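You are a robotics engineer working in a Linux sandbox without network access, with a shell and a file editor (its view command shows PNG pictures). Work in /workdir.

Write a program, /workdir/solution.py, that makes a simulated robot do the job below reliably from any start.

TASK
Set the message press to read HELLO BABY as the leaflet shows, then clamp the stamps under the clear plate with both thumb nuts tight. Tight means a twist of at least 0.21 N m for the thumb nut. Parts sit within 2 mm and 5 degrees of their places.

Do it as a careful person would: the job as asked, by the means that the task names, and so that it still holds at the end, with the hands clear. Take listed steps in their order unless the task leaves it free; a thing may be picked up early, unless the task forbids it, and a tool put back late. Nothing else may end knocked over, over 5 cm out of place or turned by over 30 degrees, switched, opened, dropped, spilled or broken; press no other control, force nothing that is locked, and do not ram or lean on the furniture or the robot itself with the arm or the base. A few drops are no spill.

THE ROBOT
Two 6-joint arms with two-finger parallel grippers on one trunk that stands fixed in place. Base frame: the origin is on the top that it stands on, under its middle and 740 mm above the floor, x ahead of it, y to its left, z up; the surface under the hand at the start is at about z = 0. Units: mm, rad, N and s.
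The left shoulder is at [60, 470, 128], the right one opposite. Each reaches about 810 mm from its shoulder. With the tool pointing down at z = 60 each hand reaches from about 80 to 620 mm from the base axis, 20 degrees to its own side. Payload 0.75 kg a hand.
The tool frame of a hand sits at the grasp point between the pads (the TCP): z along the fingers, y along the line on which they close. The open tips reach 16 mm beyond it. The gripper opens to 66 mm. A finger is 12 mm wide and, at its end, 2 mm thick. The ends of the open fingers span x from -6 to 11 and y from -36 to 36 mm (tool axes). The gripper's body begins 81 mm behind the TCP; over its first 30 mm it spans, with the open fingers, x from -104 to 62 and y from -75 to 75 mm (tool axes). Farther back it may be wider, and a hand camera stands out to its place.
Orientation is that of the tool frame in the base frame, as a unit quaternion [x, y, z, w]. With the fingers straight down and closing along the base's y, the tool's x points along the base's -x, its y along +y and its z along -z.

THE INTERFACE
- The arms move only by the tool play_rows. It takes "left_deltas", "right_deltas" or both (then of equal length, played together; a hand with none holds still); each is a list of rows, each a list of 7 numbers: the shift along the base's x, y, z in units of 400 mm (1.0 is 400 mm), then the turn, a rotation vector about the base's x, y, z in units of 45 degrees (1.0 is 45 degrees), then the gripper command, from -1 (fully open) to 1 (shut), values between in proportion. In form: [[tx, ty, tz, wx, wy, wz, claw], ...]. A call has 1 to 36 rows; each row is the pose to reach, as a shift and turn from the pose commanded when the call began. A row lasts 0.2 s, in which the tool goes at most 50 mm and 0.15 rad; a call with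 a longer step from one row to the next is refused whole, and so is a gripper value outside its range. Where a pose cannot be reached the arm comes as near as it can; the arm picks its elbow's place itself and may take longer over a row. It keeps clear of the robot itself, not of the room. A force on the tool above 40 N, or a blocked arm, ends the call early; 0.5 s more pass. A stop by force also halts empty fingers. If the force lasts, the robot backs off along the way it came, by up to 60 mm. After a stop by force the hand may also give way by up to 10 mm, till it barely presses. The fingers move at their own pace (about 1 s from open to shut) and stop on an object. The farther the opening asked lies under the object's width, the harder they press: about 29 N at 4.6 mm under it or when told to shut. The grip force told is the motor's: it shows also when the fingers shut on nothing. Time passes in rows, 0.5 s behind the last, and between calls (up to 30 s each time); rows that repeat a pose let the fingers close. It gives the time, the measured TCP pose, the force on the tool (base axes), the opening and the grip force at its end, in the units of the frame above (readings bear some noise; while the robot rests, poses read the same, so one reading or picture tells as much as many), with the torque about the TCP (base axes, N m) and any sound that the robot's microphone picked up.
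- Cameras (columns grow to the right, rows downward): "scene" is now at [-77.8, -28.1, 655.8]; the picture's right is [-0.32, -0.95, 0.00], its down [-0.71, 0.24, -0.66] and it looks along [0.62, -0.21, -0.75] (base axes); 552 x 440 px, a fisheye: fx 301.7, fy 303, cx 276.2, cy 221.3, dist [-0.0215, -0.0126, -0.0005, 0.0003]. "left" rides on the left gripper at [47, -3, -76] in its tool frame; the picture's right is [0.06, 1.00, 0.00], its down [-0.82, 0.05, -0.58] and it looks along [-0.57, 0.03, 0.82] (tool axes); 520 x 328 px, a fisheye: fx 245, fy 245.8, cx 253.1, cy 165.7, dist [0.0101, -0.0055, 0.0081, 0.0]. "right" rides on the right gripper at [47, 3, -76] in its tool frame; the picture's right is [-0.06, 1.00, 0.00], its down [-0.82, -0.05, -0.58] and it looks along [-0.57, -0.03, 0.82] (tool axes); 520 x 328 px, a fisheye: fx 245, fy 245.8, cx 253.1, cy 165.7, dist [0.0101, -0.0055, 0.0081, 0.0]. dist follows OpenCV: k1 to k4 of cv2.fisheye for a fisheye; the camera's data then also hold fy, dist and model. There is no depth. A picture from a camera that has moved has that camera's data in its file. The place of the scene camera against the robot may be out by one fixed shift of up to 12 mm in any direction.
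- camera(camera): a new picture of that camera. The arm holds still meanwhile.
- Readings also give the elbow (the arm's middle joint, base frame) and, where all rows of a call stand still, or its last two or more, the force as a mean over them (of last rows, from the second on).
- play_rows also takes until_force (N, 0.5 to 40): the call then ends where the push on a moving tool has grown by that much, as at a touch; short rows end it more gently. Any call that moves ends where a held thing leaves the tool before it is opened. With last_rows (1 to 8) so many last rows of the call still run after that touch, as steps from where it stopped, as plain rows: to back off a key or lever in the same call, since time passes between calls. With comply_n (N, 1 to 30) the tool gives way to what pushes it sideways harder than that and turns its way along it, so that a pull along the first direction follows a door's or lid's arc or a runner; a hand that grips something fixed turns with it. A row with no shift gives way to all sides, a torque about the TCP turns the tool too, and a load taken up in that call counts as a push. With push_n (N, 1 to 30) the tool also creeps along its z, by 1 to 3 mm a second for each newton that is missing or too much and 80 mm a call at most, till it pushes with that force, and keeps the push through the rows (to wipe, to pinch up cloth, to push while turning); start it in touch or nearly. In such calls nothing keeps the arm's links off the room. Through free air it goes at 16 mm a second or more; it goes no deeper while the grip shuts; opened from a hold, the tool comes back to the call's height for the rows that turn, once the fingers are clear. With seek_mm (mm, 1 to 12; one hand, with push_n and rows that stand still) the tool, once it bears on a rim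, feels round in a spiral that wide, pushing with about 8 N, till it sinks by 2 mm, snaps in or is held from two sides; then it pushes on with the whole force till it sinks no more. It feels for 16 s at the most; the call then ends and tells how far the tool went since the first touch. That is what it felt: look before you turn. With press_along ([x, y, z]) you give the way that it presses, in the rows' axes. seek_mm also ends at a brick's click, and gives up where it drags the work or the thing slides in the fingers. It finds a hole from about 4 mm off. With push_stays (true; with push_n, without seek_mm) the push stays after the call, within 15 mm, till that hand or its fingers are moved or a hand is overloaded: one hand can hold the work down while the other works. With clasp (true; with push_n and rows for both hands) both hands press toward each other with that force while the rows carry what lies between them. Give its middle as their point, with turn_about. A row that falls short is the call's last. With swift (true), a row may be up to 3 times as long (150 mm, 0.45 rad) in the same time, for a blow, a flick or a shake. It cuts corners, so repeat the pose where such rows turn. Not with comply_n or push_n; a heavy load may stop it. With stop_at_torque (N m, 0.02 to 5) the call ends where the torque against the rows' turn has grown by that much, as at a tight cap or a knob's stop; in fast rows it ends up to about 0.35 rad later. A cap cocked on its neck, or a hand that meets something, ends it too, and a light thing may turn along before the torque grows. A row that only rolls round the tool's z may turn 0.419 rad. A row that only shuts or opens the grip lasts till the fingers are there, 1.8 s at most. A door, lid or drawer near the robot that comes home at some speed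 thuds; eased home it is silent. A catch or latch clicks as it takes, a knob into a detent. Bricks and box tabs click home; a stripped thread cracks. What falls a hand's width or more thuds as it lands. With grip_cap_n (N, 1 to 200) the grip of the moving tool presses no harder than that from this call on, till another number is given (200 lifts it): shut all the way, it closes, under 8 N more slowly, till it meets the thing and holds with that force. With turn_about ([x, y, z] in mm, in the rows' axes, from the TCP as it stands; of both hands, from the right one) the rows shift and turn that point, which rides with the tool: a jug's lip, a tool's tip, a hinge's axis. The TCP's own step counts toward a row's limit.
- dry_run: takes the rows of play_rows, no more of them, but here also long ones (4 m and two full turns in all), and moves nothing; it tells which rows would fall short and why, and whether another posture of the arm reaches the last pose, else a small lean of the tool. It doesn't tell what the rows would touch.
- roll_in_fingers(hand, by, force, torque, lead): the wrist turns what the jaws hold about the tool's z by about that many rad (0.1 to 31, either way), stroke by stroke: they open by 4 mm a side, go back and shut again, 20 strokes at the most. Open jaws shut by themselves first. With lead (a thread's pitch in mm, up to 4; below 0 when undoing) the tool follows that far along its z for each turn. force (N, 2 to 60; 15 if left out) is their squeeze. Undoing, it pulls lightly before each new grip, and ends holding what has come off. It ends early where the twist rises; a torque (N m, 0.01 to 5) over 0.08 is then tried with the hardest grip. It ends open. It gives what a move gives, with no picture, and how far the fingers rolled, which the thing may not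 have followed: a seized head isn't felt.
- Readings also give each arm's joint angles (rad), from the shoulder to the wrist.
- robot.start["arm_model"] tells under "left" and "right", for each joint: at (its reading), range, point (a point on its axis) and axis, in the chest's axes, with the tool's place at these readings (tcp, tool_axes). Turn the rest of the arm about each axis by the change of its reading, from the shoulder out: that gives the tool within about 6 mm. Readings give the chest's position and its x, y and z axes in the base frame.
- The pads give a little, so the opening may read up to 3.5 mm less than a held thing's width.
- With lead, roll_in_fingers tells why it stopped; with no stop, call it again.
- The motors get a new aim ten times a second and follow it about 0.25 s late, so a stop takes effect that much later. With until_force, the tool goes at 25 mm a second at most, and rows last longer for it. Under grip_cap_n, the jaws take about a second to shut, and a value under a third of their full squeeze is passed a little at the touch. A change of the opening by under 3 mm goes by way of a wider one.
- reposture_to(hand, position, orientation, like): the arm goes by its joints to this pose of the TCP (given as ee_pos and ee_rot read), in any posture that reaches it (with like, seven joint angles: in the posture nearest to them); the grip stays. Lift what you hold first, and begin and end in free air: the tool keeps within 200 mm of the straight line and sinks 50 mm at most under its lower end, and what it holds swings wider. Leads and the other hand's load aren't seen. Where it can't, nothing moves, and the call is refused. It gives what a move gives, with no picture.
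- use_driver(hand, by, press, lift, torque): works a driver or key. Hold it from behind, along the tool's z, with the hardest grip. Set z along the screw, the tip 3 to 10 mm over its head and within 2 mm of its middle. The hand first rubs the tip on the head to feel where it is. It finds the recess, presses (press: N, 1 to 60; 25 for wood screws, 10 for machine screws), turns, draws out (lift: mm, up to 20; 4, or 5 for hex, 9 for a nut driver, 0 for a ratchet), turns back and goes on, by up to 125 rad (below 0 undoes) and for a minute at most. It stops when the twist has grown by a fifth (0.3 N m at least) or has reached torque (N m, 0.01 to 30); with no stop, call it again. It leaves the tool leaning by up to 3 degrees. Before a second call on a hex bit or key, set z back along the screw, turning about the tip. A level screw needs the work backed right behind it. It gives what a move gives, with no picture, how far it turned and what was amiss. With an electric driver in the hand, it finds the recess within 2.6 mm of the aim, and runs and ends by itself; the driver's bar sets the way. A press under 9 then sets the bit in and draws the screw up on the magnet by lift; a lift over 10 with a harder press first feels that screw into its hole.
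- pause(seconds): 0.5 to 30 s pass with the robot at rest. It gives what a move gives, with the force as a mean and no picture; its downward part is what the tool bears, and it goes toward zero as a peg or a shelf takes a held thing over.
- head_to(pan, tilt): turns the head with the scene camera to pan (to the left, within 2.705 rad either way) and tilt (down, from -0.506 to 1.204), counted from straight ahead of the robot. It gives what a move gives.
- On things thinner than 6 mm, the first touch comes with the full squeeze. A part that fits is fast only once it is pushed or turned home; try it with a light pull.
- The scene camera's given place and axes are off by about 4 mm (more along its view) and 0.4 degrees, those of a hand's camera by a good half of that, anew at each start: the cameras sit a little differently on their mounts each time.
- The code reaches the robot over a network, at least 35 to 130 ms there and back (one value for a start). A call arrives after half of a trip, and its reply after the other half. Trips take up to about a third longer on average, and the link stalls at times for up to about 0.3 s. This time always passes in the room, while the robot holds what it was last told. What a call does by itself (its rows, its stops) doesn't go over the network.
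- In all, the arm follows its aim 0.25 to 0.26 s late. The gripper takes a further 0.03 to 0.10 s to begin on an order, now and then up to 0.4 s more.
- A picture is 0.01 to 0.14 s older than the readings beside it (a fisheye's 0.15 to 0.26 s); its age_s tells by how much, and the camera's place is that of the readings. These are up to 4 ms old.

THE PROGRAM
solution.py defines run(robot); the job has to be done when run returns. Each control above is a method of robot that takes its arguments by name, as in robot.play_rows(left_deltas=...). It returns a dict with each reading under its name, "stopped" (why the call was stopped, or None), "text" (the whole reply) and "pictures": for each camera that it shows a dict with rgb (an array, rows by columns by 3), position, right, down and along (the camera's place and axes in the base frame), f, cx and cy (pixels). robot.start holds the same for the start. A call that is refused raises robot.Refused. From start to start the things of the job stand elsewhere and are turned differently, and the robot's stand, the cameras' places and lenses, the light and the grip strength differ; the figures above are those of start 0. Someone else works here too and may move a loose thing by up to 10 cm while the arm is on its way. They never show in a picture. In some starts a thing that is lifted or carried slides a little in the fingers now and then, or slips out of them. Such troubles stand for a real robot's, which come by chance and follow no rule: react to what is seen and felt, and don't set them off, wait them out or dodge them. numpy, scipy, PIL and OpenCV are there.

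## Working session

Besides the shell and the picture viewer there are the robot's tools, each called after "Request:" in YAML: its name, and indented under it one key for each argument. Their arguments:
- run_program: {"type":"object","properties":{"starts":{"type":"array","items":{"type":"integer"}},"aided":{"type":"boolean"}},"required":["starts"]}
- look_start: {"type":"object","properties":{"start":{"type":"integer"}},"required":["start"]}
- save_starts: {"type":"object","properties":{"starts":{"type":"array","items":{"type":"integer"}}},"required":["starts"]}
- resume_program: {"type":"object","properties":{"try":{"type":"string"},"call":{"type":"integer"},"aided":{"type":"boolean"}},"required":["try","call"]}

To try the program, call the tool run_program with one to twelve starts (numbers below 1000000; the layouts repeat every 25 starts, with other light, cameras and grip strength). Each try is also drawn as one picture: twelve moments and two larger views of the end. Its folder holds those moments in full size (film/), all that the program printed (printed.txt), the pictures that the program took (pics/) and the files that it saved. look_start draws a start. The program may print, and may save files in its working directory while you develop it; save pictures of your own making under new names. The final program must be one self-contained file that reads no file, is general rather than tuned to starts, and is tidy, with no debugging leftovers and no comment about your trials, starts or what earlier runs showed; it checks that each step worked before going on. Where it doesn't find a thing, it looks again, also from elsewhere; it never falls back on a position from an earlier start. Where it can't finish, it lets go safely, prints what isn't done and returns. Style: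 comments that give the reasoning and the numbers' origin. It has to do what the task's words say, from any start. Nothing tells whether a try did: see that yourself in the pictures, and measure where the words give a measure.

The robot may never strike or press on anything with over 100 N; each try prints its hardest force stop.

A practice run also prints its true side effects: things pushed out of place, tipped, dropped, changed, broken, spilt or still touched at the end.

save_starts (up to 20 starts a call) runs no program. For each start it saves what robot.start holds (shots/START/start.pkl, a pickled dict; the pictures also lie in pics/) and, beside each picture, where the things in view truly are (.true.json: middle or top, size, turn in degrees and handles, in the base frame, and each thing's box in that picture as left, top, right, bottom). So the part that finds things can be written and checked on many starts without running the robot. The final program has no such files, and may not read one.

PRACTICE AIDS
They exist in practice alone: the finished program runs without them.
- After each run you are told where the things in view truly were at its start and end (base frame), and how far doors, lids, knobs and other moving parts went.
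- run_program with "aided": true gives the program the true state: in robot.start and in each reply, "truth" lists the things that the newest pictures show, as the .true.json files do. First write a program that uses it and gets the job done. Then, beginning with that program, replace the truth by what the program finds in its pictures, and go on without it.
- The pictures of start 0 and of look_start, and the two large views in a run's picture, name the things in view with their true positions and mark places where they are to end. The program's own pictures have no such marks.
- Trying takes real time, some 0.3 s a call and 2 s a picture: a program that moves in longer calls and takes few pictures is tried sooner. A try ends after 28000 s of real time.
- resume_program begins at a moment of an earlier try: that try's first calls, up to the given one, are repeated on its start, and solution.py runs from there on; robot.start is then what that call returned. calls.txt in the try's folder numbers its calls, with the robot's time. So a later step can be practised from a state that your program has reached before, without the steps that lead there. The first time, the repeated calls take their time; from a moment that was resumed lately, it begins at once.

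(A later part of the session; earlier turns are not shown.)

```bash
cd /workdir && cat src/a_geom.py src/b_view.py src/c_models.py
```

```text
import collections
import contextlib
import functools
import itertools
import math

import cv2
import numpy as np
from scipy import ndimage

DEG = math.pi / 180
UP = np.array([0.0, 0.0, 1.0])


class Trouble(Exception):
    """A step did not work; the message tells what was seen or felt."""


class Unfinished(Exception):
    """The job cannot go on."""


# ------------------------------------------------------------------ poses (4 x 4, mm and rad)

def rot(vector):
    return cv2.Rodrigues(np.asarray(vector, float))[0]


def rotvec(matrix):
    return cv2.Rodrigues(np.ascontiguousarray(matrix[:3, :3]))[0].ravel()


def pose(place=(0, 0, 0), axes=np.eye(3)):
    result = np.eye(4)
    result[:3, :3], result[:3, 3] = axes, place
    return result


def flat(x, y, z=0.0, yaw=0.0):
    return pose((x, y, z), rot((0, 0, yaw)))


def inverse(p):
    return pose(-p[:3, :3].T @ p[:3, 3], p[:3, :3].T)


def apply(p, points):
    return np.asarray(points, float) @ p[:3, :3].T + p[:3, 3]


def from_twist(twist):
    return pose(twist[:3], rot(twist[3:]))


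def to_twist(p):
    return np.r_[p[:3, 3], rotvec(p)]


def hand_down(yaw=0.0):
    """The tool's axes with the fingers straight down."""
    return pose(axes=rot((0, 0, yaw)) @ rot((0, math.pi, 0)))


def raised(p, height):
    return pose((0, 0, height)) @ p


def yaw_of(p):
    return math.atan2(p[1, 0], p[0, 0])


def tilt_of(p):
    return math.acos(np.clip(p[2, 2], -1, 1))


def apart(a, b):
    """Distance on the table between two poses."""
    return float(np.hypot(*(a[:2, 3] - b[:2, 3])))


def wrap(angle):
    return (angle + math.pi) % (2 * math.pi) - math.pi


def unit(vectors):
    return vectors / (np.linalg.norm(vectors, axis=-1, keepdims=True) + 1e-12)


def spread(mm, rad):
    """Information matrix of a pose that is known to these standard deviations."""
    return np.diag(1 / np.r_[np.broadcast_to(mm, 3), np.broadcast_to(rad, 3)] ** 2)


def box(p, low, high):
    """A box in the frame p, as the pose of its middle and its half sizes."""
    low, high = np.asarray(low, float), np.asarray(high, float)
    return p @ pose((low + high) / 2), (high - low) / 2


def moved(p, boxes):
    return [(p @ middle, half) for middle, half in boxes]


def corners(boxes):
    signs = np.array(list(itertools.product((1, -1), repeat=3)))
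    return np.vstack([apply(middle, signs * half) for middle, half in boxes])


def column(p, radius, low, high):
    """An upright cylinder, as the four boxes of an octagon."""
    return [box(p @ flat(0, 0, 0, k * 45 * DEG), (-radius, -0.41 * radius, low), (radius, 0.41 * radius, high))
            for k in range(4)]


def clearance(points, boxes):
    """Least distance of the points from the boxes; below zero inside one."""
    if not boxes:
        return np.inf
    middles, halves = map(np.array, zip(*boxes))
    beyond = np.abs(middles[:, :3, :3].swapaxes(1, 2) @ (np.ascontiguousarray(points.T) - middles[:, :3, 3:]))
    beyond -= halves[..., None]
    deepest = beyond.max(axis=1).min()
    return float(deepest if deepest < 0 else np.sqrt((np.maximum(beyond, 0) ** 2).sum(axis=1).min()))


def hidden(points, boxes):
    """Which points (camera frame) lie behind one of the boxes."""
    result = np.zeros(len(points), bool)
    for middle, half in boxes:
        eye = -middle[:3, 3] @ middle[:3, :3]
        rays = points @ middle[:3, :3] + 1e-9
        # The box is shrunk a little so that it does not hide its own outline.
        a, b = (0.15 - half - eye) / rays, (half - 0.15 - eye) / rays
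        enter, leave = np.minimum(a, b).max(axis=1), np.maximum(a, b).min(axis=1)
        result |= (enter < leave) & (enter < 1) & (leave > 0)
    return result


# ------------------------------------------------------------------ pictures and outline fitting

STEP, INK, TEAL, PINK, DARK, CLEAR = range(6)      # what a picture shows across a line of a model


def lines(path, kind, pitch, margin=1.5, closed=False):
    """Samples (place, direction, kind) along a polyline; blur rounds corners, so they are left out."""
    path = np.asarray(path, float)
    samples = []
    for a, b in zip(path, np.roll(path, -1, axis=0) if closed else path[1:]):
        length = np.linalg.norm(b - a)
        inner = max(length - 2 * margin, 0.0)
        count = int(inner / pitch) + 1
        for s in (np.arange(count) + 0.5) / count * inner + (length - inner) / 2:
            samples.append(np.r_[a + (b - a) * s / length, (b - a) / length, kind])
    return np.array(samples)


def rectangle(half_x, half_y, z, kind, pitch, margin=1.5, at=(0, 0)):
    path = [(at[0] + sx * half_x, at[1] + sy * half_y, z) for sx, sy in ((1, 1), (-1, 1), (-1, -1), (1, -1))]
    return lines(path, kind, pitch, margin, closed=True)


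def circle(radius, z, kind, count, at=(0, 0)):
    a = np.arange(count) * 2 * math.pi / count
    c, s, zero = np.cos(a), np.sin(a), np.zeros(count)
    return np.c_[at[0] + radius * c, at[1] + radius * s, zero + z, -s, c, zero, zero + kind]


def placed(p, samples):
    return np.c_[apply(p, samples[:, :3]), samples[:, 3:6] @ p[:3, :3].T, samples[:, 6]]


class View:
    """A picture with its lens, the camera's pose, and a mask of what the fingers cover."""

    def __init__(self, picture):
        self.focal = np.array([picture["f"], picture.get("fy", picture["f"])])
        self.centre = np.array([picture["cx"], picture["cy"]])
        self.bend = np.asarray(picture.get("dist", np.zeros(4)), float)
        axes = np.array([picture["right"], picture["down"], picture["along"]], float).T
        u, _, vt = np.linalg.svd(axes)
        self.pose = pose(picture["position"], u @ vt)
        self.rgb = np.asarray(picture["rgb"], np.float32)
        red, green, blue = np.moveaxis(self.rgb, 2, 0)
        self.grey = self.rgb.mean(axis=2)
        self.layers = np.dstack([self.grey, red - green, blue - green])
        self.size = np.array(self.grey.shape[::-1])
        # The fisheye leaves the corners of the picture black.
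        black = ndimage.binary_opening(self.rgb.max(axis=2) < 14, iterations=2)
        self.covered = ndimage.binary_dilation(black, iterations=4)

    def _bent(self, angle):
        return angle * (1 + sum(k * angle ** (2 * i + 2) for i, k in enumerate(self.bend)))

    def project(self, points):
        """Pixels of points in the camera's frame."""
        radius = np.hypot(points[..., 0], points[..., 1]) + 1e-9
        angle = np.minimum(np.arctan2(radius, points[..., 2]), 1.5)
        return points[..., :2] * (self._bent(angle) / radius)[..., None] * self.focal + self.centre

    def pixels(self, points):
        """Pixels of points in the base frame."""
        return self.project(apply(inverse(self.pose), points))

    def rays(self, pixels):
        plane = (np.asarray(pixels, float) - self.centre) / self.focal
        bent = np.linalg.norm(plane, axis=-1) + 1e-9
        angle = bent
        for _ in range(5):
            angle = angle * bent / self._bent(angle)
        return np.concatenate([plane * (np.sin(angle) / bent)[..., None], np.cos(angle)[..., None]], axis=-1)

    def on_level(self, pixels, height):
        """Where the pixels' rays meet a level plane."""
        rays = self.rays(pixels) @ self.pose[:3, :3].T
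        return self.pose[:3, 3] + rays * ((height - self.pose[2, 3]) / np.minimum(rays[..., 2], -1e-3))[..., None]

    def sample(self, image, pixels):
        grid = pixels.astype(np.float32).reshape(-1, pixels.shape[-2], 2)
        values = cv2.remap(image, grid, None, cv2.INTER_LINEAR, borderMode=cv2.BORDER_REPLICATE)
        return values.reshape(pixels.shape[:-1] + image.shape[2:])

    def shows(self, pixels):
        inside = np.all((pixels > 2) & (pixels < self.size - 3), axis=-1)
        columns, rows = np.moveaxis(np.clip(np.round(pixels), 0, self.size - 1).astype(int), -1, 0)
        return inside & ~self.covered[rows, columns]

    def answers(self, samples, reach):
        """How strongly the picture shows each sample's (camera frame) line, at offsets across it."""
        points, directions, kind = samples[:, :3], samples[:, 3:6], samples[:, 6]
        at = self.project(points)
        along = unit(self.project(points + 0.3 * directions) - at)
        normal = np.c_[along[:, 1], -along[:, 0]]       # to the left, where a signed outline has its inside
        offsets = np.arange(-reach - 4, reach + 4.1, 0.5)
        track = at[:, None] + normal[:, None] * offsets[None, :, None]
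        profile = sum(self.sample(self.layers, track + side * along[:, None]) for side in (-1, 0, 1)) / 3
        slope = ndimage.gaussian_filter1d(profile, 1.3 + reach / 10, axis=1, order=1) * 2
        answer = np.sqrt(slope[..., 0] ** 2 + 2 * (slope[..., 1:] ** 2).sum(axis=2))
        answer[kind == TEAL] = -2 * slope[kind == TEAL, :, 1]
        answer[kind == PINK] = slope[kind == PINK, :, 1]
        answer[kind == DARK] = -slope[kind == DARK, :, 0]
        if np.any(kind == CLEAR):
            # The clear plate takes about 4 % of the red from what lies under it; far stronger steps are not its edge.
            tint = profile[kind == CLEAR, :, 1] / (profile[kind == CLEAR, :, 0] + 8)
            faint = -1000 * ndimage.gaussian_filter1d(tint, 1.8 + reach / 10, axis=1, order=1)
            answer[kind == CLEAR] = faint * (ndimage.maximum_filter1d(np.abs(faint), 11, axis=1) < 22)
        if np.any(kind == INK):
            # An ink stroke is 1.7 mm wide: the filter is matched to its width in this picture.
            width = 1.7 * self.focal[0] / np.linalg.norm(points[kind == INK], axis=1).mean()
            sigma = max(0.9, 0.35 * width)
            bend = ndimage.gaussian_filter1d(profile[kind == INK, :, 0], 2 * sigma, axis=1, order=2)
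            answer[kind == INK] = 4 * sigma * bend
        return at, normal, offsets[7:-7], answer[:, 7:-7]

    def slopes(self, p, local, normal):
        """How far each point moves along its normal, in pixels, per mm and rad of the model's pose."""
        points = apply(p, local)
        at = self.project(points)
        slope = np.stack([np.einsum("ij,ij->i", self.project(points + 0.05 * axis) - at, normal) / 0.05
                          for axis in p[:3, :3].T], axis=1)
        return np.c_[slope, np.cross(local, slope)]

    def fit(self, samples, guess, prior, reaches=(6, 2, 2), own=(), others=(), start=None):
        """Moves a model (its pose in the camera's frame) till its lines lie on the picture's.

        prior is the information on the guess; own (model frame) and others (camera frame) are boxes
        that may hide lines. Each reach is how many pixels are searched across the lines in one round.
        """
        p, result = guess if start is None else start, Fit(guess, np.zeros((6, 6)), 0.0, 0)
        for reach in reaches:
            points = apply(p, samples[:, :3])
            seen = samples[self.shows(self.project(points)) & ~hidden(points, moved(p, own) + list(others))]
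            if len(seen) < 6:
                break
            at, normal, offsets, answer = self.answers(placed(p, seen), reach)
            jacobian, off = self.slopes(p, seen[:, :3], normal), to_twist(inverse(guess) @ p)
            if reach > 3:
                p = p @ from_twist(best_step(answer, offsets, jacobian, prior, off))
                continue
            shift, weight = nearest_peaks(answer, offsets)
            step = np.zeros(6)
            for _ in range(5):
                # Cauchy weights; neighbouring samples err alike, so each counts as good to 0.7 pixel.
                miss = shift - jacobian @ step
                trust = weight / (1 + (miss / (0.25 * reach)) ** 2) / 0.7 ** 2
                information = jacobian.T @ (jacobian * trust[:, None])
                step += np.linalg.solve(information + prior, jacobian.T @ (trust * miss) - prior @ (off + step))
            p = p @ from_twist(step)
            result = Fit(p, information, float(np.mean(weight * np.exp(-0.5 * (miss / 0.8) ** 2))), len(seen))
        return result


def best_step(answer, offsets, jacobian, prior, off):
    """Random search for the step that most lines favour together, so that no single one traps the fit."""
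    merit = np.clip(answer, -3, 30)
    merit = np.pad(merit / (np.abs(merit) + 8), ((0, 0), (1, 1)))
    # Steps are drawn from the prior, narrowed so that the lines stay within the offsets searched.
    width = np.linalg.inv(prior + jacobian.T @ jacobian / len(jacobian) * (2.5 / offsets[-1]) ** 2)
    middle, random, best = np.zeros(6), np.random.default_rng(0), (-np.inf, None)
    for _ in range(5):
        steps = middle + random.standard_normal((800, 6)) @ np.linalg.cholesky(width).T
        steps[0] = middle if best[1] is None else best[1]
        places = np.clip(np.round((steps @ jacobian.T - offsets[0]) * 2).astype(int) + 1, 0, merit.shape[1] - 1)
        scores = merit[np.arange(len(merit)), places].sum(axis=1)
        scores -= 0.5 * np.einsum("ij,jk,ik->i", steps + off, prior, steps + off)
        top = steps[np.argsort(-scores)[:20]]
        best, middle = (scores.max(), top[0]), top[:5].mean(axis=0)
        width = 0.2 * width + 0.8 * np.cov(top.T)
    return best[1]


def nearest_peaks(answer, offsets):
    """The offset of the likeliest line for each sample, and a weight (zero: none found)."""
    peaks = (answer[:, 1:-1] >= answer[:, :-2]) & (answer[:, 1:-1] > answer[:, 2:])
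    merit = peaks * np.sqrt(np.clip(answer[:, 1:-1], 0, 25)) * np.exp(-0.5 * (offsets[1:-1] / (0.6 * offsets[-1])) ** 2)
    best, rows = merit.argmax(axis=1) + 1, np.arange(len(answer))
    before, top, after = answer[rows, best - 1], answer[rows, best], answer[rows, best + 1]
    shift = offsets[best] + np.clip(0.25 * (before - after) / (before - 2 * top + after - 1e-9), -0.5, 0.5)
    # The grain gives slopes of about 1 grey level a pixel; from 6 on an edge counts in full.
    return shift, np.clip((top - 1.2) / 5, 0, 1) * (merit.max(axis=1) > 0)


class Fit:
    """A fitted pose, its information matrix, the share of lines that agree, and how many were in view."""

    def __init__(self, p, information, quality, count):
        self.pose, self.information, self.quality, self.count = p, information, quality, count


# ------------------------------------------------------------------ the things, in mm
# All sizes were measured in close pictures from the hand cameras.

# A fingertip ends 16.6 mm beyond the TCP and its middle lies 3.3 mm toward the camera.
TIPS = np.array([3.3, 0.0, 16.6])


def finger_lines(opening):
    """The three straight outlines of each finger that the hand's camera sees (tool frame)."""
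    outlines = (((7.3, 0.05, 16.6), (1.7, 0.05, 16.6), 1.2), ((-5.7, 1.2, 4.8), (-17.8, 4.6, -28.8), 3),
                ((15.4, 17.3, -18.6), (10.2, 6.9, 6.6), 2.3))
    samples = []
    for side in (1, -1):
        for a, b, pitch in outlines:
            ends = (np.array([a, b]) + (0, opening / 2, 0)) * (1, side, 1)
            samples.append(lines(ends[::side], DARK, pitch, margin=0))
    return np.vstack(samples)


def finger_slice(opening, side, back):
    """Corners of a finger's cross-section so far behind its tip."""
    half, inner, outer = 4.9 + 0.36 * back, opening / 2 + 0.1 * back, opening / 2 + 2.8 + 0.41 * back
    narrow = 4.9 + 0.21 * back
    return np.array([(TIPS[0] + x, side * y, TIPS[2] - back)
                     for x, y in ((-half, inner), (half, inner), (narrow, outer), (-narrow, outer))])


@functools.cache
def hand_points(opening):
    """Points all over the fingers, the gripper's cross-shaped body, its camera and the wrist (tool frame)."""
    slices = [finger_slice(opening, side, back) for side in (1, -1) for back in (0, 4, 8, 13, 20, 30, 45, 65)]
    fingers = np.vstack(slices + [(s + np.roll(s, 1, axis=0)) / 2 for s in slices])
    body = [(x, y, z) for xs, ys, zs in (((-30, 0, 30), range(-75, 76, 15), (-81, -111)),
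                                         (np.linspace(-104, 62, 11), (-25, 0, 25), (-81, -111)),
                                         ((35, 62), (-22, 0, 22), (-68,)),
                                         ((-35, 0, 35), (-35, 0, 35), (-145, -180, -215)))
            for x in xs for y in ys for z in zs]
    return np.vstack([fingers, body])


# A stamp's frame lies under its foot; x is the letter's up and y its left.
HEAD = box(np.eye(4), (-12.85, -10.75, 5), (12.85, 10.75, 22))
FOOT = box(np.eye(4), (-9, -6.5, 0), (9, 6.5, 5))
FACE = 22.0

# Each letter's strokes, as (right, up) from the middle of the face.
LETTERS = {
    "A": [[(-6.2, -8.3), (0, 8.3), (6.2, -8.3)], [(-4.2, -3.1), (4.2, -3.1)]],
    "B": [[(-5.2, 0), (2.3, 0), (4.7, 2.2), (4.7, 6.1), (2.3, 8.3), (-5.2, 8.3), (-5.2, -8.3), (2.6, -8.3),
           (5.7, -6), (5.7, -2.3), (2.3, 0)]],
    "E": [[(5.2, 8.3), (-5.2, 8.3), (-5.2, -8.3), (5.2, -8.3)], [(-5.2, 0), (3.1, 0)]],
    "F": [[(5.2, 8.3), (-5.2, 8.3), (-5.2, -8.3)], [(-5.2, 0), (3.1, 0)]],
    "H": [[(-5.2, 8.3), (-5.2, -8.3)], [(5.2, 8.3), (5.2, -8.3)], [(-5.2, 0), (5.2, 0)]],
    "L": [[(-5.2, 8.3), (-5.2, -8.3), (5.2, -8.3)]],
    "O": [[(-2.6, 8.3), (2.6, 8.3), (5.7, 5), (5.7, -5), (2.6, -8.3), (-2.6, -8.3), (-5.7, -5), (-5.7, 5),
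           (-2.6, 8.3)]],
    "R": [[(-5.2, -8.3), (-5.2, 8.3), (2.6, 8.3), (5.2, 6.1), (5.2, 2.4), (2.6, 0.2), (-5.2, 0.2)],
          [(-0.3, 0.2), (5.3, -8.3)]],
    "V": [[(-6.2, 8.3), (0, -8.3), (6.2, 8.3)]],
    "Y": [[(-5.7, 8.3), (0, 0), (5.7, 8.3)], [(0, 0), (0, -8.3)]],
}


def strokes(letter):
    """A letter's strokes in the stamp's frame; they print 3 % smaller than drawn above."""
    return [np.array([(0.967 * up, -0.972 * right, FACE) for right, up in stroke]) for stroke in LETTERS.get(letter, ())]


def edges(block, pitch):
    middle, (x, y, z) = block
    uprights = [lines([(a * x, b * y, -z), (a * x, b * y, z)], STEP, pitch, 2) for a in (1, -1) for b in (1, -1)]
    return placed(middle, np.vstack([rectangle(x, y, side * z, STEP, pitch, 2) for side in (1, -1)] + uprights))


@functools.cache
def stamp_lines(letter, foot=False):
    """The head's edges and the letter's strokes; the foot shows only on a stamp that has tipped over."""
    parts = [edges(HEAD, 2.5)] + [lines(stroke, INK, 1.5, 1.3) for stroke in strokes(letter)]
    return np.vstack(parts + [edges(FOOT, 2)[edges(FOOT, 2)[:, 2] < 4.9]] * foot)


# The press's frame lies on the table under its middle, with x away from the robot.
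DECK, SEAT = 22.0, 11.0         # heights of the deck, and of a seated stamp's lowest point
POCKETS = [(21.95, (2 - i) * 25.57) for i in range(5)] + [(-21.95, (1.5 - i) * 25.57) for i in range(4)]


def press_lines(eye, letters=()):
    """The deck, its brackets, the (pocket, letter)s set so far and the other pockets, seen from eye (press frame)."""
    samples = [rectangle(43.95, 100, DECK, STEP, 5, 4)]
    for at, letter in letters:
        face = stamp_lines(letter)[stamp_lines(letter)[:, 2] > FACE - 0.1]
        samples.append(placed(flat(*at, SEAT), face[::2]))
    for at in sorted(set(POCKETS) - dict(letters).keys()):
        ledge = rectangle(10.9, 9.3, DECK - 7.9, DARK, 4.5, 2, at)
        rays = eye - ledge[:, :3]
        hiding = (rays[:, 0] * ledge[:, 4] - rays[:, 1] * ledge[:, 3]) / rays[:, 2] * 7.9
        samples += [rectangle(13.2, 11.4, DECK, DARK, 4.5, 3, at), ledge[hiding < 1.4]]
    bracket = np.array([(44.5, 76), (54.95, 76), (54.95, 112), (24, 112), (24, 100.5)])
    for signs in itertools.product((1, -1), repeat=2):
        samples.append(lines(np.c_[bracket * signs, np.full(5, DECK - 1.9)], STEP, 5, 2))
    return np.vstack(samples)


def facing(samples, eye):
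    """Which samples of a level outline lie on its side toward the eye."""
    rays = eye - samples[:, :3]
    return rays[:, 0] * samples[:, 4] > rays[:, 1] * samples[:, 3]


# The plate's frame lies under its middle, with y along it as on the press.
STUDS = [(0, 84), (0, -84)]
KNOB = box(np.eye(4), (-12, -12, 19), (12, 12, 35))
SHEET = box(np.eye(4), (-39, -99, 0), (39, 99, 5))


def plate_lines(eye, dark=False):
    """The outlines of sheet and knob. Flat on the table the sheet looks dark; elsewhere only its tint shows."""
    knob = circle(14, 31.3, TEAL, 28), circle(13.4, 18.7, TEAL, 28)
    sheet = [rectangle(39.2, 99, 1, STEP, 5, 8) if dark else rectangle(40, 100.3, z, CLEAR, 5, 8) for z in (4.7, 0.3)]
    return np.vstack([ring[facing(ring, eye) == near] for rings in (sheet, knob) for near, ring in enumerate(rings)])


# A nut is a disc with eight lobes, one of them along x, on a narrower hub.
def nut_lines(eye):
    def ring(z, kind):
        angles = (np.arange(8)[:, None] * 45 + (-15, -7, 0, 7, 15)).ravel() * DEG + np.array([[0], [0.01]])
        radii = 13.25 + 1.1 * np.abs(np.cos(4 * angles))
        at, ahead = np.stack([radii * np.cos(angles), radii * np.sin(angles), np.full(angles.shape, z)], axis=-1)
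        return np.c_[at, unit(ahead - at), np.full(len(at), kind)]

    near = facing(ring(15, PINK), eye)
    return np.vstack([ring(15, PINK)[~near], ring(15, STEP)[near], ring(5, PINK)[near], circle(3.14, 15, DARK, 12)])


def press_boxes(p):
    """The base plate, the deck in its brackets, and the two studs on their posts."""
    posts = [box(p @ flat(*at), (-r, -r, 0), (r, r, top)) for at in STUDS for r, top in ((9, 33), (3, 49))]
    return [box(p, (-64, -122, 0), (64, 122, 8)), box(p, (-55, -112, 0), (55, 112, 20)),
            box(p, (-44, -100, 0), (44, 100, DECK))] + posts


def leaflet_box(p, depth, margin=0):
    """The leaflet is 420 mm wide and leans back by 193 mm over 265 mm; p lies on its lower edge."""
    return box(p @ pose(axes=rot((0, math.atan2(193, 265), 0))), (0, -210 - margin, 0), (depth, 210 + margin, 328))


# The robot's own parts: the mast leans back from its collar and flange; an arm's base has a housing behind it.
FLANGE = column(flat(0, 0), 40, 0, 60) + column(flat(0, 0), 52, 0, 30)
MAST = FLANGE + column(pose((0, 0, 70), rot((0, -0.3, 0))), 29, -20, 450)


def base_boxes(shoulder):
    p = flat(*shoulder[:2])
    return column(p, 78, 0, 175) + column(p, 105, 0, 20) + [box(p, (-200, -55, 0), (0, 55, 75))]
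```

```bash
cd /workdir && cat src/d_kin.py src/e_arm.py src/g_routes.py src/h_calibrate.py
```

```text
# ------------------------------------------------------------------ an arm's geometry

JOINTS = [0, 1, 3, 4, 5, 6]     # the readings list seven joints, of which the third is fixed


class Linkage:
    """Waist, shoulder, elbow and a roll-pitch-roll wrist, with the sizes of the robot's arm model."""

    def __init__(self, model, chest):
        points = np.array(model["point"])[JOINTS] + chest
        self.limits = np.array(model["range"])[JOINTS]
        self.hand = float(np.sign(model["axis"][0][2]))
        self.shoulder = points[1]
        reach = points[2] - points[1]
        self.upper = np.linalg.norm(reach)
        self.crank = math.atan2((reach @ rot((0, 0, self.hand * model["at"][0])))[0], reach[2]) - model["at"][1]
        self.fore = np.linalg.norm(points[4] - points[2])
        self.tool = np.linalg.norm(np.array(model["tcp"]) + chest - points[4])

    def frames(self, q):
        """The frames behind the waist, shoulder, elbow, forearm roll and wrist, and the tool's."""
        s = self.hand
        steps = (pose(self.shoulder, rot((0, 0, s * q[0]))), pose(axes=rot((0, q[1], 0))),
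                 pose(self.upper * np.array([math.sin(self.crank), 0, math.cos(self.crank)]), rot((0, q[2], 0))),
                 flat(0, 0, self.fore, s * q[3]), pose(axes=rot((0, q[4], 0))), flat(0, 0, self.tool, s * q[5]))
        return list(itertools.accumulate(steps, np.matmul))

    def forward(self, q):
        return self.frames(q)[-1]

    def jacobian(self, q):
        frames = self.frames(q)
        axes = np.array([f[:3, 1] if i in (1, 2, 4) else self.hand * f[:3, 2] for i, f in enumerate(frames)])
        return np.c_[np.cross(axes, frames[-1][:3, 3] - np.array([f[:3, 3] for f in frames])), axes].T

    def backward(self, p):
        """Joint angles with the elbow up, or None beyond the arm's length."""
        x, y, z = p[:3, 3] - self.tool * p[:3, 2] - self.shoulder
        waist, out = math.atan2(y, x), math.hypot(x, y)
        length = math.hypot(out, z)
        cosine = (length ** 2 - self.upper ** 2 - self.fore ** 2) / (2 * self.upper * self.fore)
        if abs(cosine) >= 1:
            return None
        bend = math.acos(cosine)
        lift = math.atan2(out, z) - math.atan2(self.fore * math.sin(bend), self.upper + self.fore * cosine)
        wrist = (rot((0, 0, waist)) @ rot((0, lift + bend, 0))).T @ p[:3, :3]
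        return np.array([self.hand * waist, lift - self.crank, bend + self.crank,
                         self.hand * math.atan2(wrist[1, 2], wrist[0, 2]), math.acos(np.clip(wrist[2, 2], -1, 1)),
                         self.hand * math.atan2(wrist[2, 1], -wrist[2, 0])])

    def loads(self, q):
        """Measures of the weight's lever on the upper arm, the forearm and the hand."""
        frames = self.frames(q)
        lever = np.cross(frames[-1][:3, 2], UP)
        return np.array([math.sin(q[1] + self.crank), math.sin(q[1] + q[2]),
                         -self.hand * lever @ frames[3][:3, 2], -lever @ frames[4][:3, 1]])



# ------------------------------------------------------------------ moving a soft arm

FULL_OPENING = 66.0
ROW_MM, ROW_RAD = 42.0, 0.125       # a full step; the robot takes 50 mm and 0.15 rad a row
READING_ERROR = 1.3e-3              # the joints are read in steps of 1.5 mrad


class Arm:
    """One arm with its camera. Poses are where the tool truly is, as far as the camera has shown."""

    def __init__(self, robot, name):
        self.robot, self.name = robot, name
        self.link = Linkage(robot.start["arm_model"][name], np.array(robot.start["chest position"]))
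        self.reply = robot.start
        self.q = self.reading()
        # A joint moves only once its aim leads it by this much (rad); the first guess is refined on the way.
        self.friction = np.array([4.2, 10.0, 8.5, 3.0, 3.0, 4.0]) * 1e-3
        self.way = np.zeros(6)
        self.doubt = np.array([np.full(6, 0.005 ** 2), np.zeros(6), (0.2 * self.friction) ** 2])
        self.aim = self.aim_for(self.q, self.way)
        self.asked, self.touching = FULL_OPENING, False
        self.load, self.held = None, None       # what the fingers hold, and its pose in the tool's frame
        self.idle = [0.13]                      # twists read while the wrist rolled freely, in N m
        self.errors = np.zeros(10)
        self.base = np.eye(4)           # the robot's base frame on the scene camera's map
        self.mount = inverse(self.link.forward(self.q)) @ View(robot.start["pictures"][name]).pose

    def reading(self):
        return np.array(self.reply[self.name + "_joint angles"])[JOINTS]

    @property
    def opening(self):
        return self.reply[self.name + "_grip_width"]

    @property
    def pose(self):
        return self.pose_at(self.q)

    @property
    def held_up(self):
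        """How far the hand stays above where it was sent, in mm."""
        return self.pose_at(self.reading())[2, 3] - self.pose[2, 3]

    @property
    def bears(self):
        """Whether the hand presses on something: on a free way down, the joints' friction reads as 4.5 N at most."""
        return self.reply[self.name + "_ft_force"][2] > 6

    @property
    def rolled(self):
        return self.link.hand * self.q[5]

    @property
    def twist(self):
        """The torque against a clockwise roll, the wrist's own friction included."""
        return self.reply[self.name + "_moment"][2]

    @property
    def shoulder(self):
        return apply(self.base, self.link.shoulder)

    def bend(self, q):
        """True minus read joint angles: six offsets, and four gives that grow with the load."""
        (upper, fore, twist, hand), errors = self.link.loads(q), self.errors
        return errors[:6] + (0, errors[6] * upper + errors[7] * fore, errors[8] * (fore - 1), errors[9] * twist,
                             errors[9] * hand, 0)

    def pose_at(self, q):
        return self.base @ self.link.forward(q + self.bend(q))

    def takes(self, q, margin):
        """Whether q keeps a margin from the joints' limits, and from a straight elbow or wrist."""
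        inside = np.all((q > self.link.limits[:, 0] + margin) & (q < self.link.limits[:, 1] - margin))
        return inside and q[2] - self.link.crank > 0.16 + 2 * margin and q[4] > 0.1 + 2 * margin and abs(q[3]) < 1.7

    def joints_for(self, p, margin=0.06):
        """The readings that put the tool at p, or None."""
        q = self.link.backward(inverse(self.base) @ p)
        if q is None:
            return None
        q = q - self.bend(q)
        return q if self.takes(q, margin) else None

    def lead(self, q, way):
        """How much of each joint's friction its aim has to make up for; the shoulder's grows with its load."""
        return way * (1, 0.6 + 0.75 * abs(self.link.loads(q)[0]), 1, 1, 1, 1)

    def aim_for(self, q, way):
        """The command that holds the joints at q: against their sag, and against the friction of their last way."""
        upper, fore, twist, hand = self.link.loads(q)
        sag = np.array([0, 15 * upper + 7.5 * fore, 11 * fore, 8 * twist, 10 * hand, 0]) * 1e-3
        return self.link.forward(q - sag + self.friction * self.lead(q, way))

    def straight(self, start, p):
        """Joint path along a straight line of the tool, or None."""
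        first = self.pose_at(start)
        shift, turn = p[:3, 3] - first[:3, 3], rotvec(p[:3, :3] @ first[:3, :3].T)
        count = 1 + int(max(np.linalg.norm(shift) / 15, np.linalg.norm(turn) / 0.1))
        path = [start]
        for share in np.arange(1, count + 1) / count:
            q = self.joints_for(pose(first[:3, 3] + share * shift, rot(share * turn) @ first[:3, :3]), 0.02)
            if q is None or np.abs(q - path[-1]).max() > 0.6:
                return None
            path.append(q)
        return path[1:]

    def go(self, *poses, **options):
        """Moves in straight lines through the poses."""
        path = [self.q]
        for p in poses:
            part = self.straight(path[-1], p)
            if part is None:
                raise Trouble(f"the {self.name} arm does not reach {np.round(p[:3, 3])}")
            path += part
        self.follow(path, **options)

    def lower(self, p):
        """Comes down to p. Gives how far above it the hand stays, in mm.

        At its full length the arm may land 10 mm off, so it aims high and makes up the rest by its readings.
        """
        self.go(raised(p, 14))
        self.go(raised(p, 2), touching=True)
        for step in range(5):
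            gap = (self.pose - p)[2, 3] + self.held_up
            note("  lower", gap, self.held_up, self.reply[self.name + "_ft_force"][2])  # DEV
            if gap < 1.2 or self.bears or step == 4:
                return gap
            self.go(raised(self.pose, -min(gap, 6)), touching=True)

    def follow(self, path, **options):
        """Moves along a joint path, easing in and out so that the joints do not swing past its end."""
        frames = [self.link.forward(q) for q in path]
        steps = [to_twist(inverse(a) @ b) for a, b in zip(frames, frames[1:])]
        length = np.cumsum([0] + [1e-6 + max(np.linalg.norm(s[:3]) / ROW_MM, np.linalg.norm(s[3:]) / ROW_RAD)
                                  for s in steps])
        marks, step = [length[-1]], 0.06
        while marks[-1] > step:
            marks.append(marks[-1] - step)
            step = min(2.2 * step, 1, 0.3 + 0.5 * marks[-1])
        self.play([np.array([np.interp(mark, length, joint) for joint in np.transpose(path)]) for mark in marks[::-1]],
                  **options)

    def roll(self, angle, step, **options):
        """Rolls the wrist alone to this angle, counted clockwise from above, by up to step a row."""
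        goal = np.r_[self.q[:5], self.link.hand * angle]
        self.play(np.linspace(self.q, goal, 2 + int(abs(angle - self.rolled) / step))[1:], rest=2, **options)

    def rows(self, aims):
        return {self.name + "_deltas": [[*map(float, (a[:3, 3] - self.aim[:3, 3]) / 400),
                                         *map(float, rotvec(a[:3, :3] @ self.aim[:3, :3].T) / (45 * DEG)),
                                         1 - 2 * self.asked / FULL_OPENING] for a in aims]}

    def play(self, path, opening=None, touching=False, rest=1, **options):
        """Plays one row for each joint vector. With touching, the hand may be held back by what it meets."""
        self.asked = self.asked if opening is None else opening
        before, way_before, q, aims = self.q, self.way, self.q, [self.aim]
        for after in path:
            self.way = np.where(np.abs(after - q) > 2e-4, np.sign(after - q), self.way)
            q, last = after, aims[-1]
            step = to_twist(inverse(last) @ self.aim_for(q, self.way))
            most = 0.147 if np.abs(step[:5]).max() > 1e-6 else 0.415        # a pure roll may be faster
            parts = 1 + int(max(np.linalg.norm(step[:3]) / 49, np.linalg.norm(step[3:]) / most))
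            aims += [last @ from_twist(step * (i + 1) / parts) for i in range(parts)]
        aims = aims[1:] + aims[-1:] * rest
        for first in range(0, len(aims), 36):
            self.reply = self.robot.play_rows(**self.rows(aims[first:first + 36]), **options)
            self.aim = aims[first:first + 36][-1]
            if self.reply["stopped"] or "out of reach" in self.reply["text"]:
                self.lose_track()
                raise Trouble(f"the {self.name} arm was stopped: {self.reply['stopped'] or 'out of reach'}")
        self.touching = touching
        if touching:
            self.q = q
        else:
            self.settle(q, self.lead(q, self.way) - self.lead(before, way_before), np.linalg.norm(q - before))

    def settle(self, planned, turned, travel):
        """A Kalman filter for each joint weighs plan against reading, and learns the friction from reversals."""
        place, both, friction = self.doubt
        place = place + 2 * turned * both + turned ** 2 * friction + 0.0004 ** 2 + (0.006 * min(travel, 1)) ** 2
        both = both + turned * friction
        surprise, total = self.reading() - planned, place + READING_ERROR ** 2
        self.q = self.reading() + np.clip((place / total - 1) * surprise, -0.0025, 0.0025)
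        self.friction = np.clip(self.friction - both / total * np.clip(surprise, -0.006, 0.006), 1e-3, 0.02)
        self.doubt = np.array([place - place ** 2 / total, both - place * both / total,
                               friction - both ** 2 / total + 0.0001 ** 2])
        self.aim = self.aim_for(self.q, self.way)

    def lose_track(self):
        """After a stop or one of the robot's own routines, the command lies near the readings."""
        self.q, self.way = self.reading(), np.zeros(6)
        self.aim = self.aim_for(self.q, self.way)
        self.doubt[:2] = ((0.02 ** 2,), (0,))

    def grip(self, opening, **options):
        """Moves only the fingers; such a row lasts till they are there."""
        self.asked = opening
        row = [0.0] * 6 + [1 - 2 * opening / FULL_OPENING]
        self.reply = self.robot.play_rows(**{self.name + "_deltas": [row, row]}, **options)

    def look(self):
        """A picture of the hand's camera, placed by the joints and with the fingers masked."""
        view = View(self.robot.camera(camera=self.name)["pictures"][self.name])
        view.pose = self.pose_at(self.reading() if self.touching else self.q) @ self.mount
        self.mask_fingers(view, self.opening)
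        return view

    def mask_fingers(self, view, opening):
        mask = np.zeros(view.grey.shape, np.uint8)
        for side in (1, -1):
            points = np.vstack([finger_slice(opening, side, back) for back in range(0, 60, 6)])
            outline = view.project(apply(inverse(self.mount), points))
            cv2.fillConvexPoly(mask, cv2.convexHull(outline.round().astype(np.int32)), 1)
        view.covered = view.covered | (cv2.dilate(mask, np.ones((7, 7), np.uint8)) > 0)


# ------------------------------------------------------------------ ways through the room

TABLE = box(np.eye(4), (-2000, -2000, -100), (2000, 2000, 0))


def robot_boxes(arms):
    return moved(arms[0].base, MAST) + [b for arm in arms for b in moved(arm.base, base_boxes(arm.link.shoulder))]


class Space:
    """What one arm has to keep clear of: the given boxes, the table, the mast and its own base."""

    def __init__(self, arm, boxes, load=None):
        self.arm, self.load = arm, np.zeros((0, 3)) if load is None else load
        self.mast = moved(arm.base, MAST)
        self.boxes = boxes + [TABLE]
        self.body = robot_boxes([arm])
        # Ways lead 14 mm above all low things: a load that slips has then not far to fall.
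        tops = [middle[2, 3] + np.abs(middle[2, :3]) @ half for middle, half in boxes]
        self.ceiling = 14 + max([top for top in tops if top < 100], default=50)

    def points(self, p, opening):
        return apply(p, np.vstack([hand_points(round(opening)), self.load]))

    def gaps(self, q, opening):
        """Clearance from the room, and from the robot itself, which counts the forearm (35 mm thick) too."""
        frames = self.arm.link.frames(q)
        forearm = apply(self.arm.base, np.linspace(frames[2][:3, 3], frames[3][:3, 3], 12))
        points = self.points(self.arm.pose_at(q), opening)
        return clearance(points, self.boxes), min(clearance(points, self.body), clearance(forearm, self.mast) - 35)

    def aloft(self, q):
        """The way from q up over the low things; at the arm's full length it also draws in."""
        p = self.arm.pose_at(q)
        rise = self.ceiling - self.points(p, FULL_OPENING)[:, 2].min()
        if rise < 3:
            return []
        inward = unit((self.arm.shoulder - p[:3, 3]) * (1, 1, 0))
        for share in (0, 0.2, 0.5, 1):
            path = self.arm.straight(q, pose(rise * (UP + share * inward)) @ p)
            if path:
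                return path
        return []

    def across(self, a, b):
        """Joint path along a straight line of the TCP, with the hand rolling evenly, or None."""
        first, last = self.arm.pose_at(a), self.arm.pose_at(b)
        count = 2 + int(max(np.linalg.norm(last[:3, 3] - first[:3, 3]) / 20, np.abs(b - a).max() / 0.12))
        path = []
        for share in np.arange(1, count) / count:
            q, between = a + share * (b - a), first + share * (last - first)
            along = unit(between[:3, 2])
            side = unit(np.cross(along, (1, 0, 0)))
            found = self.arm.link.backward(inverse(self.arm.base) @ pose(
                between[:3, 3], np.array([np.cross(side, along), side, along]).T))
            if found is None:
                return None
            path.append(np.r_[(found - self.arm.bend(found))[:5], q[5]])
        return path + [b] if all(self.arm.takes(q, 0.02) for q in path) else None

    def swing(self, a, b):
        count = 2 + int(np.abs(b - a).max() / 0.06)
        return list(np.linspace(a, b, count)[1:])

    def drawn_in(self, q, radius, height):
        """The joints that hold the hand straight down, this far out in the direction that the arm has at q."""
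        direction = self.arm.link.hand * q[0]
        place = self.arm.link.shoulder * (1, 1, 0) + (radius * math.cos(direction), radius * math.sin(direction), height)
        return np.r_[self.arm.link.backward(pose(place) @ hand_down(direction))[:5], q[5]]

    def route(self, goal, opening):
        """The shortest of a few ways to the joints goal that keeps well clear, or else the clearest.

        That is 12 mm from the room, and 30 mm from the robot, which may refuse to come nearer to itself.
        The way comes in two legs: up and across, and down.
        """
        start = self.arm.q
        up, down = self.aloft(start), self.aloft(goal)
        a, b = ([start] + up)[-1], ([goal] + down)[-1]
        wanted = np.min([(13, 31), self.gaps(a, opening), self.gaps(b, opening)], axis=0) - 1
        stops = [[]] + [[self.drawn_in(q, radius, height) for q in ends] for radius, height in
                        ((400, 150), (320, 150), (400, 280), (280, 250))
                        for ends in ([a], [b], [np.r_[a[:5], b[5]]], [np.r_[b[:5], a[5]]], [a, b])]
        best = (-np.inf, None)
        for between, join in itertools.product(stops, (self.across, self.swing)):
            parts = [join(*ends) for ends in itertools.pairwise([a, *between, b])]
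            if None in parts:
                continue
            middle = list(itertools.chain(*parts))
            least = np.min([self.gaps(q, opening) for q in middle], axis=0)
            best = max(best, (np.inf if all(least >= wanted) else least.min(), middle), key=lambda way: way[0])
            if best[0] == np.inf:
                break
        if best[0] < min(*wanted, 2):
            raise Trouble(f"no clear way for the {self.arm.name} arm")
        return up + best[1], ([goal] + down)[-2::-1]

    def travel(self, p, opening=None):
        """The hand halts between the legs: the lagging joints would cut the corner and stick 10 mm off."""
        goal = self.arm.joints_for(p, 0.02)
        if goal is None:
            raise Trouble(f"the {self.arm.name} arm does not reach {np.round(p[:3, 3])}")
        width = self.arm.opening if opening is None else max(opening, self.arm.opening)
        for leg in filter(None, self.route(goal, width)):
            self.arm.follow([self.arm.q] + leg, opening=opening)

    def viewpoint(self, target, depth, yaws=range(0, 360, 45), leans=(0, 20, 35, -20)):
        """The handiest pose that has the target this far ahead of the open fingers, or None."""
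        outward = unit((target - self.arm.shoulder) * (1, 1, 0))
        best = (np.inf, None)
        for yaw, lean in itertools.product(yaws, leans):
            p = pose(target, rot(np.cross(outward, UP) * lean * DEG)) @ hand_down(yaw * DEG) @ pose((10, 0, -depth))
            q = self.arm.joints_for(p, 0.1)
            if q is None:
                continue
            cost = leans.index(lean) * 2 + np.abs(q - self.arm.q).max()
            if cost < best[0] and min(self.gaps(q, FULL_OPENING)) > 20:
                best = (cost, p)
        return best[1]


# ------------------------------------------------------------------ learning where an arm truly is

def seat_camera(arm):
    """The camera sits a few mm off its given place; the fingers in its first picture tell by how much."""
    view = View(arm.robot.start["pictures"][arm.name])
    fit = view.fit(finger_lines(arm.opening), inverse(arm.mount), spread(2.5, 0.004), (12, 8, 4, 2, 2))
    arm.mount = inverse(fit.pose)


def bracket_search(view, guess, doubt, seed):
    """Random search, with this covariance, for the pose that puts the press's four brackets on teal."""
    teal = np.log((view.rgb[..., 1] + 8) / (view.rgb[..., 0] + 8))
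    teal = np.clip((teal - np.percentile(teal[~view.covered], 35)) / 0.1 - 1, 0, 1) * (view.grey > 45) * ~view.covered
    on = [(50, y, 18) for y in (80, 88, 96, 106)] + [(x, 106, 18) for x in (27, 34, 42)]
    off = [(36, 84, 20), (28, 92, 20), (50, 60, 18), (8, 106, 18), (68, 90, 8), (68, 115, 8), (40, 126, 8)]
    points = np.vstack([np.array(on + off) * (a, b, 1) for a in (1, -1) for b in (1, -1)])
    weights = np.tile([1] * len(on) + [-1] * len(off), 4)
    random, best, root = np.random.default_rng(seed), np.zeros(6), np.linalg.cholesky(doubt)
    for narrowing, blur in ((1.2, 4), (0.7, 3), (0.4, 2.5), (0.25, 2), (0.15, 1.5), (0.1, 1.5)):
        draws = best + random.standard_normal((3000, 6)) * narrowing
        draws[0] = best
        errors = draws @ root.T
        pixels = view.project(apply(guess, points + np.cross(errors[:, None, 3:], points) + errors[:, None, :3]))
        found = view.sample(cv2.GaussianBlur(teal.astype(np.float32), (0, 0), blur), pixels) * view.shows(pixels)
        best = draws[np.argmax(found @ weights - 0.15 * (draws ** 2).sum(axis=1))]
    return guess @ from_twist(root @ best)


class Calibration:
    """Least squares for an arm's joint errors and for its base's place on the map, from fits of the press."""

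    # The wrist's offsets make up most of the 2 to 6 degrees that the tool may be off; the gives come from its weight.
    USUAL = np.array([0, 0, 0, 0, 0, 0, 0.004, -0.003, -0.015, -0.003, 0, 0, 0])
    WIDTHS = np.array([0.018, 0.015, 0.015, 0.06, 0.04, 0.06, 0.005, 0.005, 0.005, 0.005, 7, 7, 0.01])
    SCATTER = np.linalg.inv(spread(0.7, 0.004))     # what the joints' steps and friction add to each fit's error

    def __init__(self, arm, press):
        self.arm, self.press, self.sightings = arm, press, []
        self.values, self.doubt = self.USUAL, np.eye(13)
        self.set(self.values)

    def set(self, values):
        self.arm.errors = values[:10]
        self.arm.base = self.press @ flat(values[10], values[11], 0, values[12]) @ inverse(self.press)

    def miss(self, values, q, seen):
        """How far the press, as seen from the camera at q, lies from where these values would have it."""
        self.set(values)
        return to_twist(inverse(self.arm.pose_at(q) @ self.arm.mount @ seen) @ self.press)

    def misses(self, values):
        parts = [(values - self.USUAL) / self.WIDTHS]
        for q, fit in self.sightings:
            scatter = 4 * np.linalg.inv(fit.information + 1e-6 * np.eye(6)) + self.SCATTER
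            miss = np.linalg.solve(np.linalg.cholesky(scatter), self.miss(values, q, fit.pose))
            parts.append(miss / (1 + miss @ miss / 40) ** 0.25)
        return np.concatenate(parts)

    def slopes(self, function):
        steps = np.array([function(self.values + 0.01 * step) for step in np.diag(self.WIDTHS)])
        return (steps - function(self.values)).T / 0.01

    def add(self, view):
        """Finds the press in a picture, as far off as the values are still in doubt, and learns from it."""
        guess = inverse(view.pose) @ self.press
        slopes = self.slopes(lambda values: self.miss(values, self.arm.q, guess))
        doubt = slopes @ self.doubt @ slopes.T + 6 * self.SCATTER
        for seed in range(4):
            start = bracket_search(view, guess, doubt, seed)
            fit = view.fit(press_lines(inverse(start)[:3, 3]), guess, np.linalg.inv(4 * doubt), (8, 4, 2, 2), start=start)
            note("calibrate", self.arm.name, seed, fit.quality, fit.count, to_twist(inverse(guess) @ fit.pose))  # DEV
            if fit.quality > 0.55 and fit.count > 80:
                self.sightings.append((self.arm.q, fit))
                break
        for _ in range(6):
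            slopes = self.slopes(self.misses)
            self.doubt = np.linalg.inv(slopes.T @ slopes)
            self.values = self.values - self.doubt @ slopes.T @ self.misses(self.values) * self.WIDTHS
        self.set(self.values)


def calibrate(arm, press, boxes):
    """Looks at the press with the hand turned and leaning in several ways, till five pictures fit well."""
    calibration, side = Calibration(arm, press), math.copysign(1, arm.shoulder[1])
    for yaw, lean, depth in ((-80, 0, 135), (-170, 0, 110), (-110, 15, 100), (-40, 22, 100), (20, -10, 85),
                             (-135, 15, 130), (60, 10, 110), (-90, 0, 150), (0, 20, 140)):
        space = Space(arm, boxes)
        p = space.viewpoint(apply(press, (0, 10 * side, DECK)), depth, [side * yaw], (lean, lean + 14, lean + 28))
        if p is not None and len(calibration.sightings) < 5:
            space.travel(p, FULL_OPENING)
            calibration.add(arm.look())
    note("errors", arm.errors * 1e3, arm.base[:2, 3], arm.friction * 1e3)  # DEV
    if len(calibration.sightings) < 3:
        raise Trouble(f"the {arm.name} hand's camera does not find the press")
```

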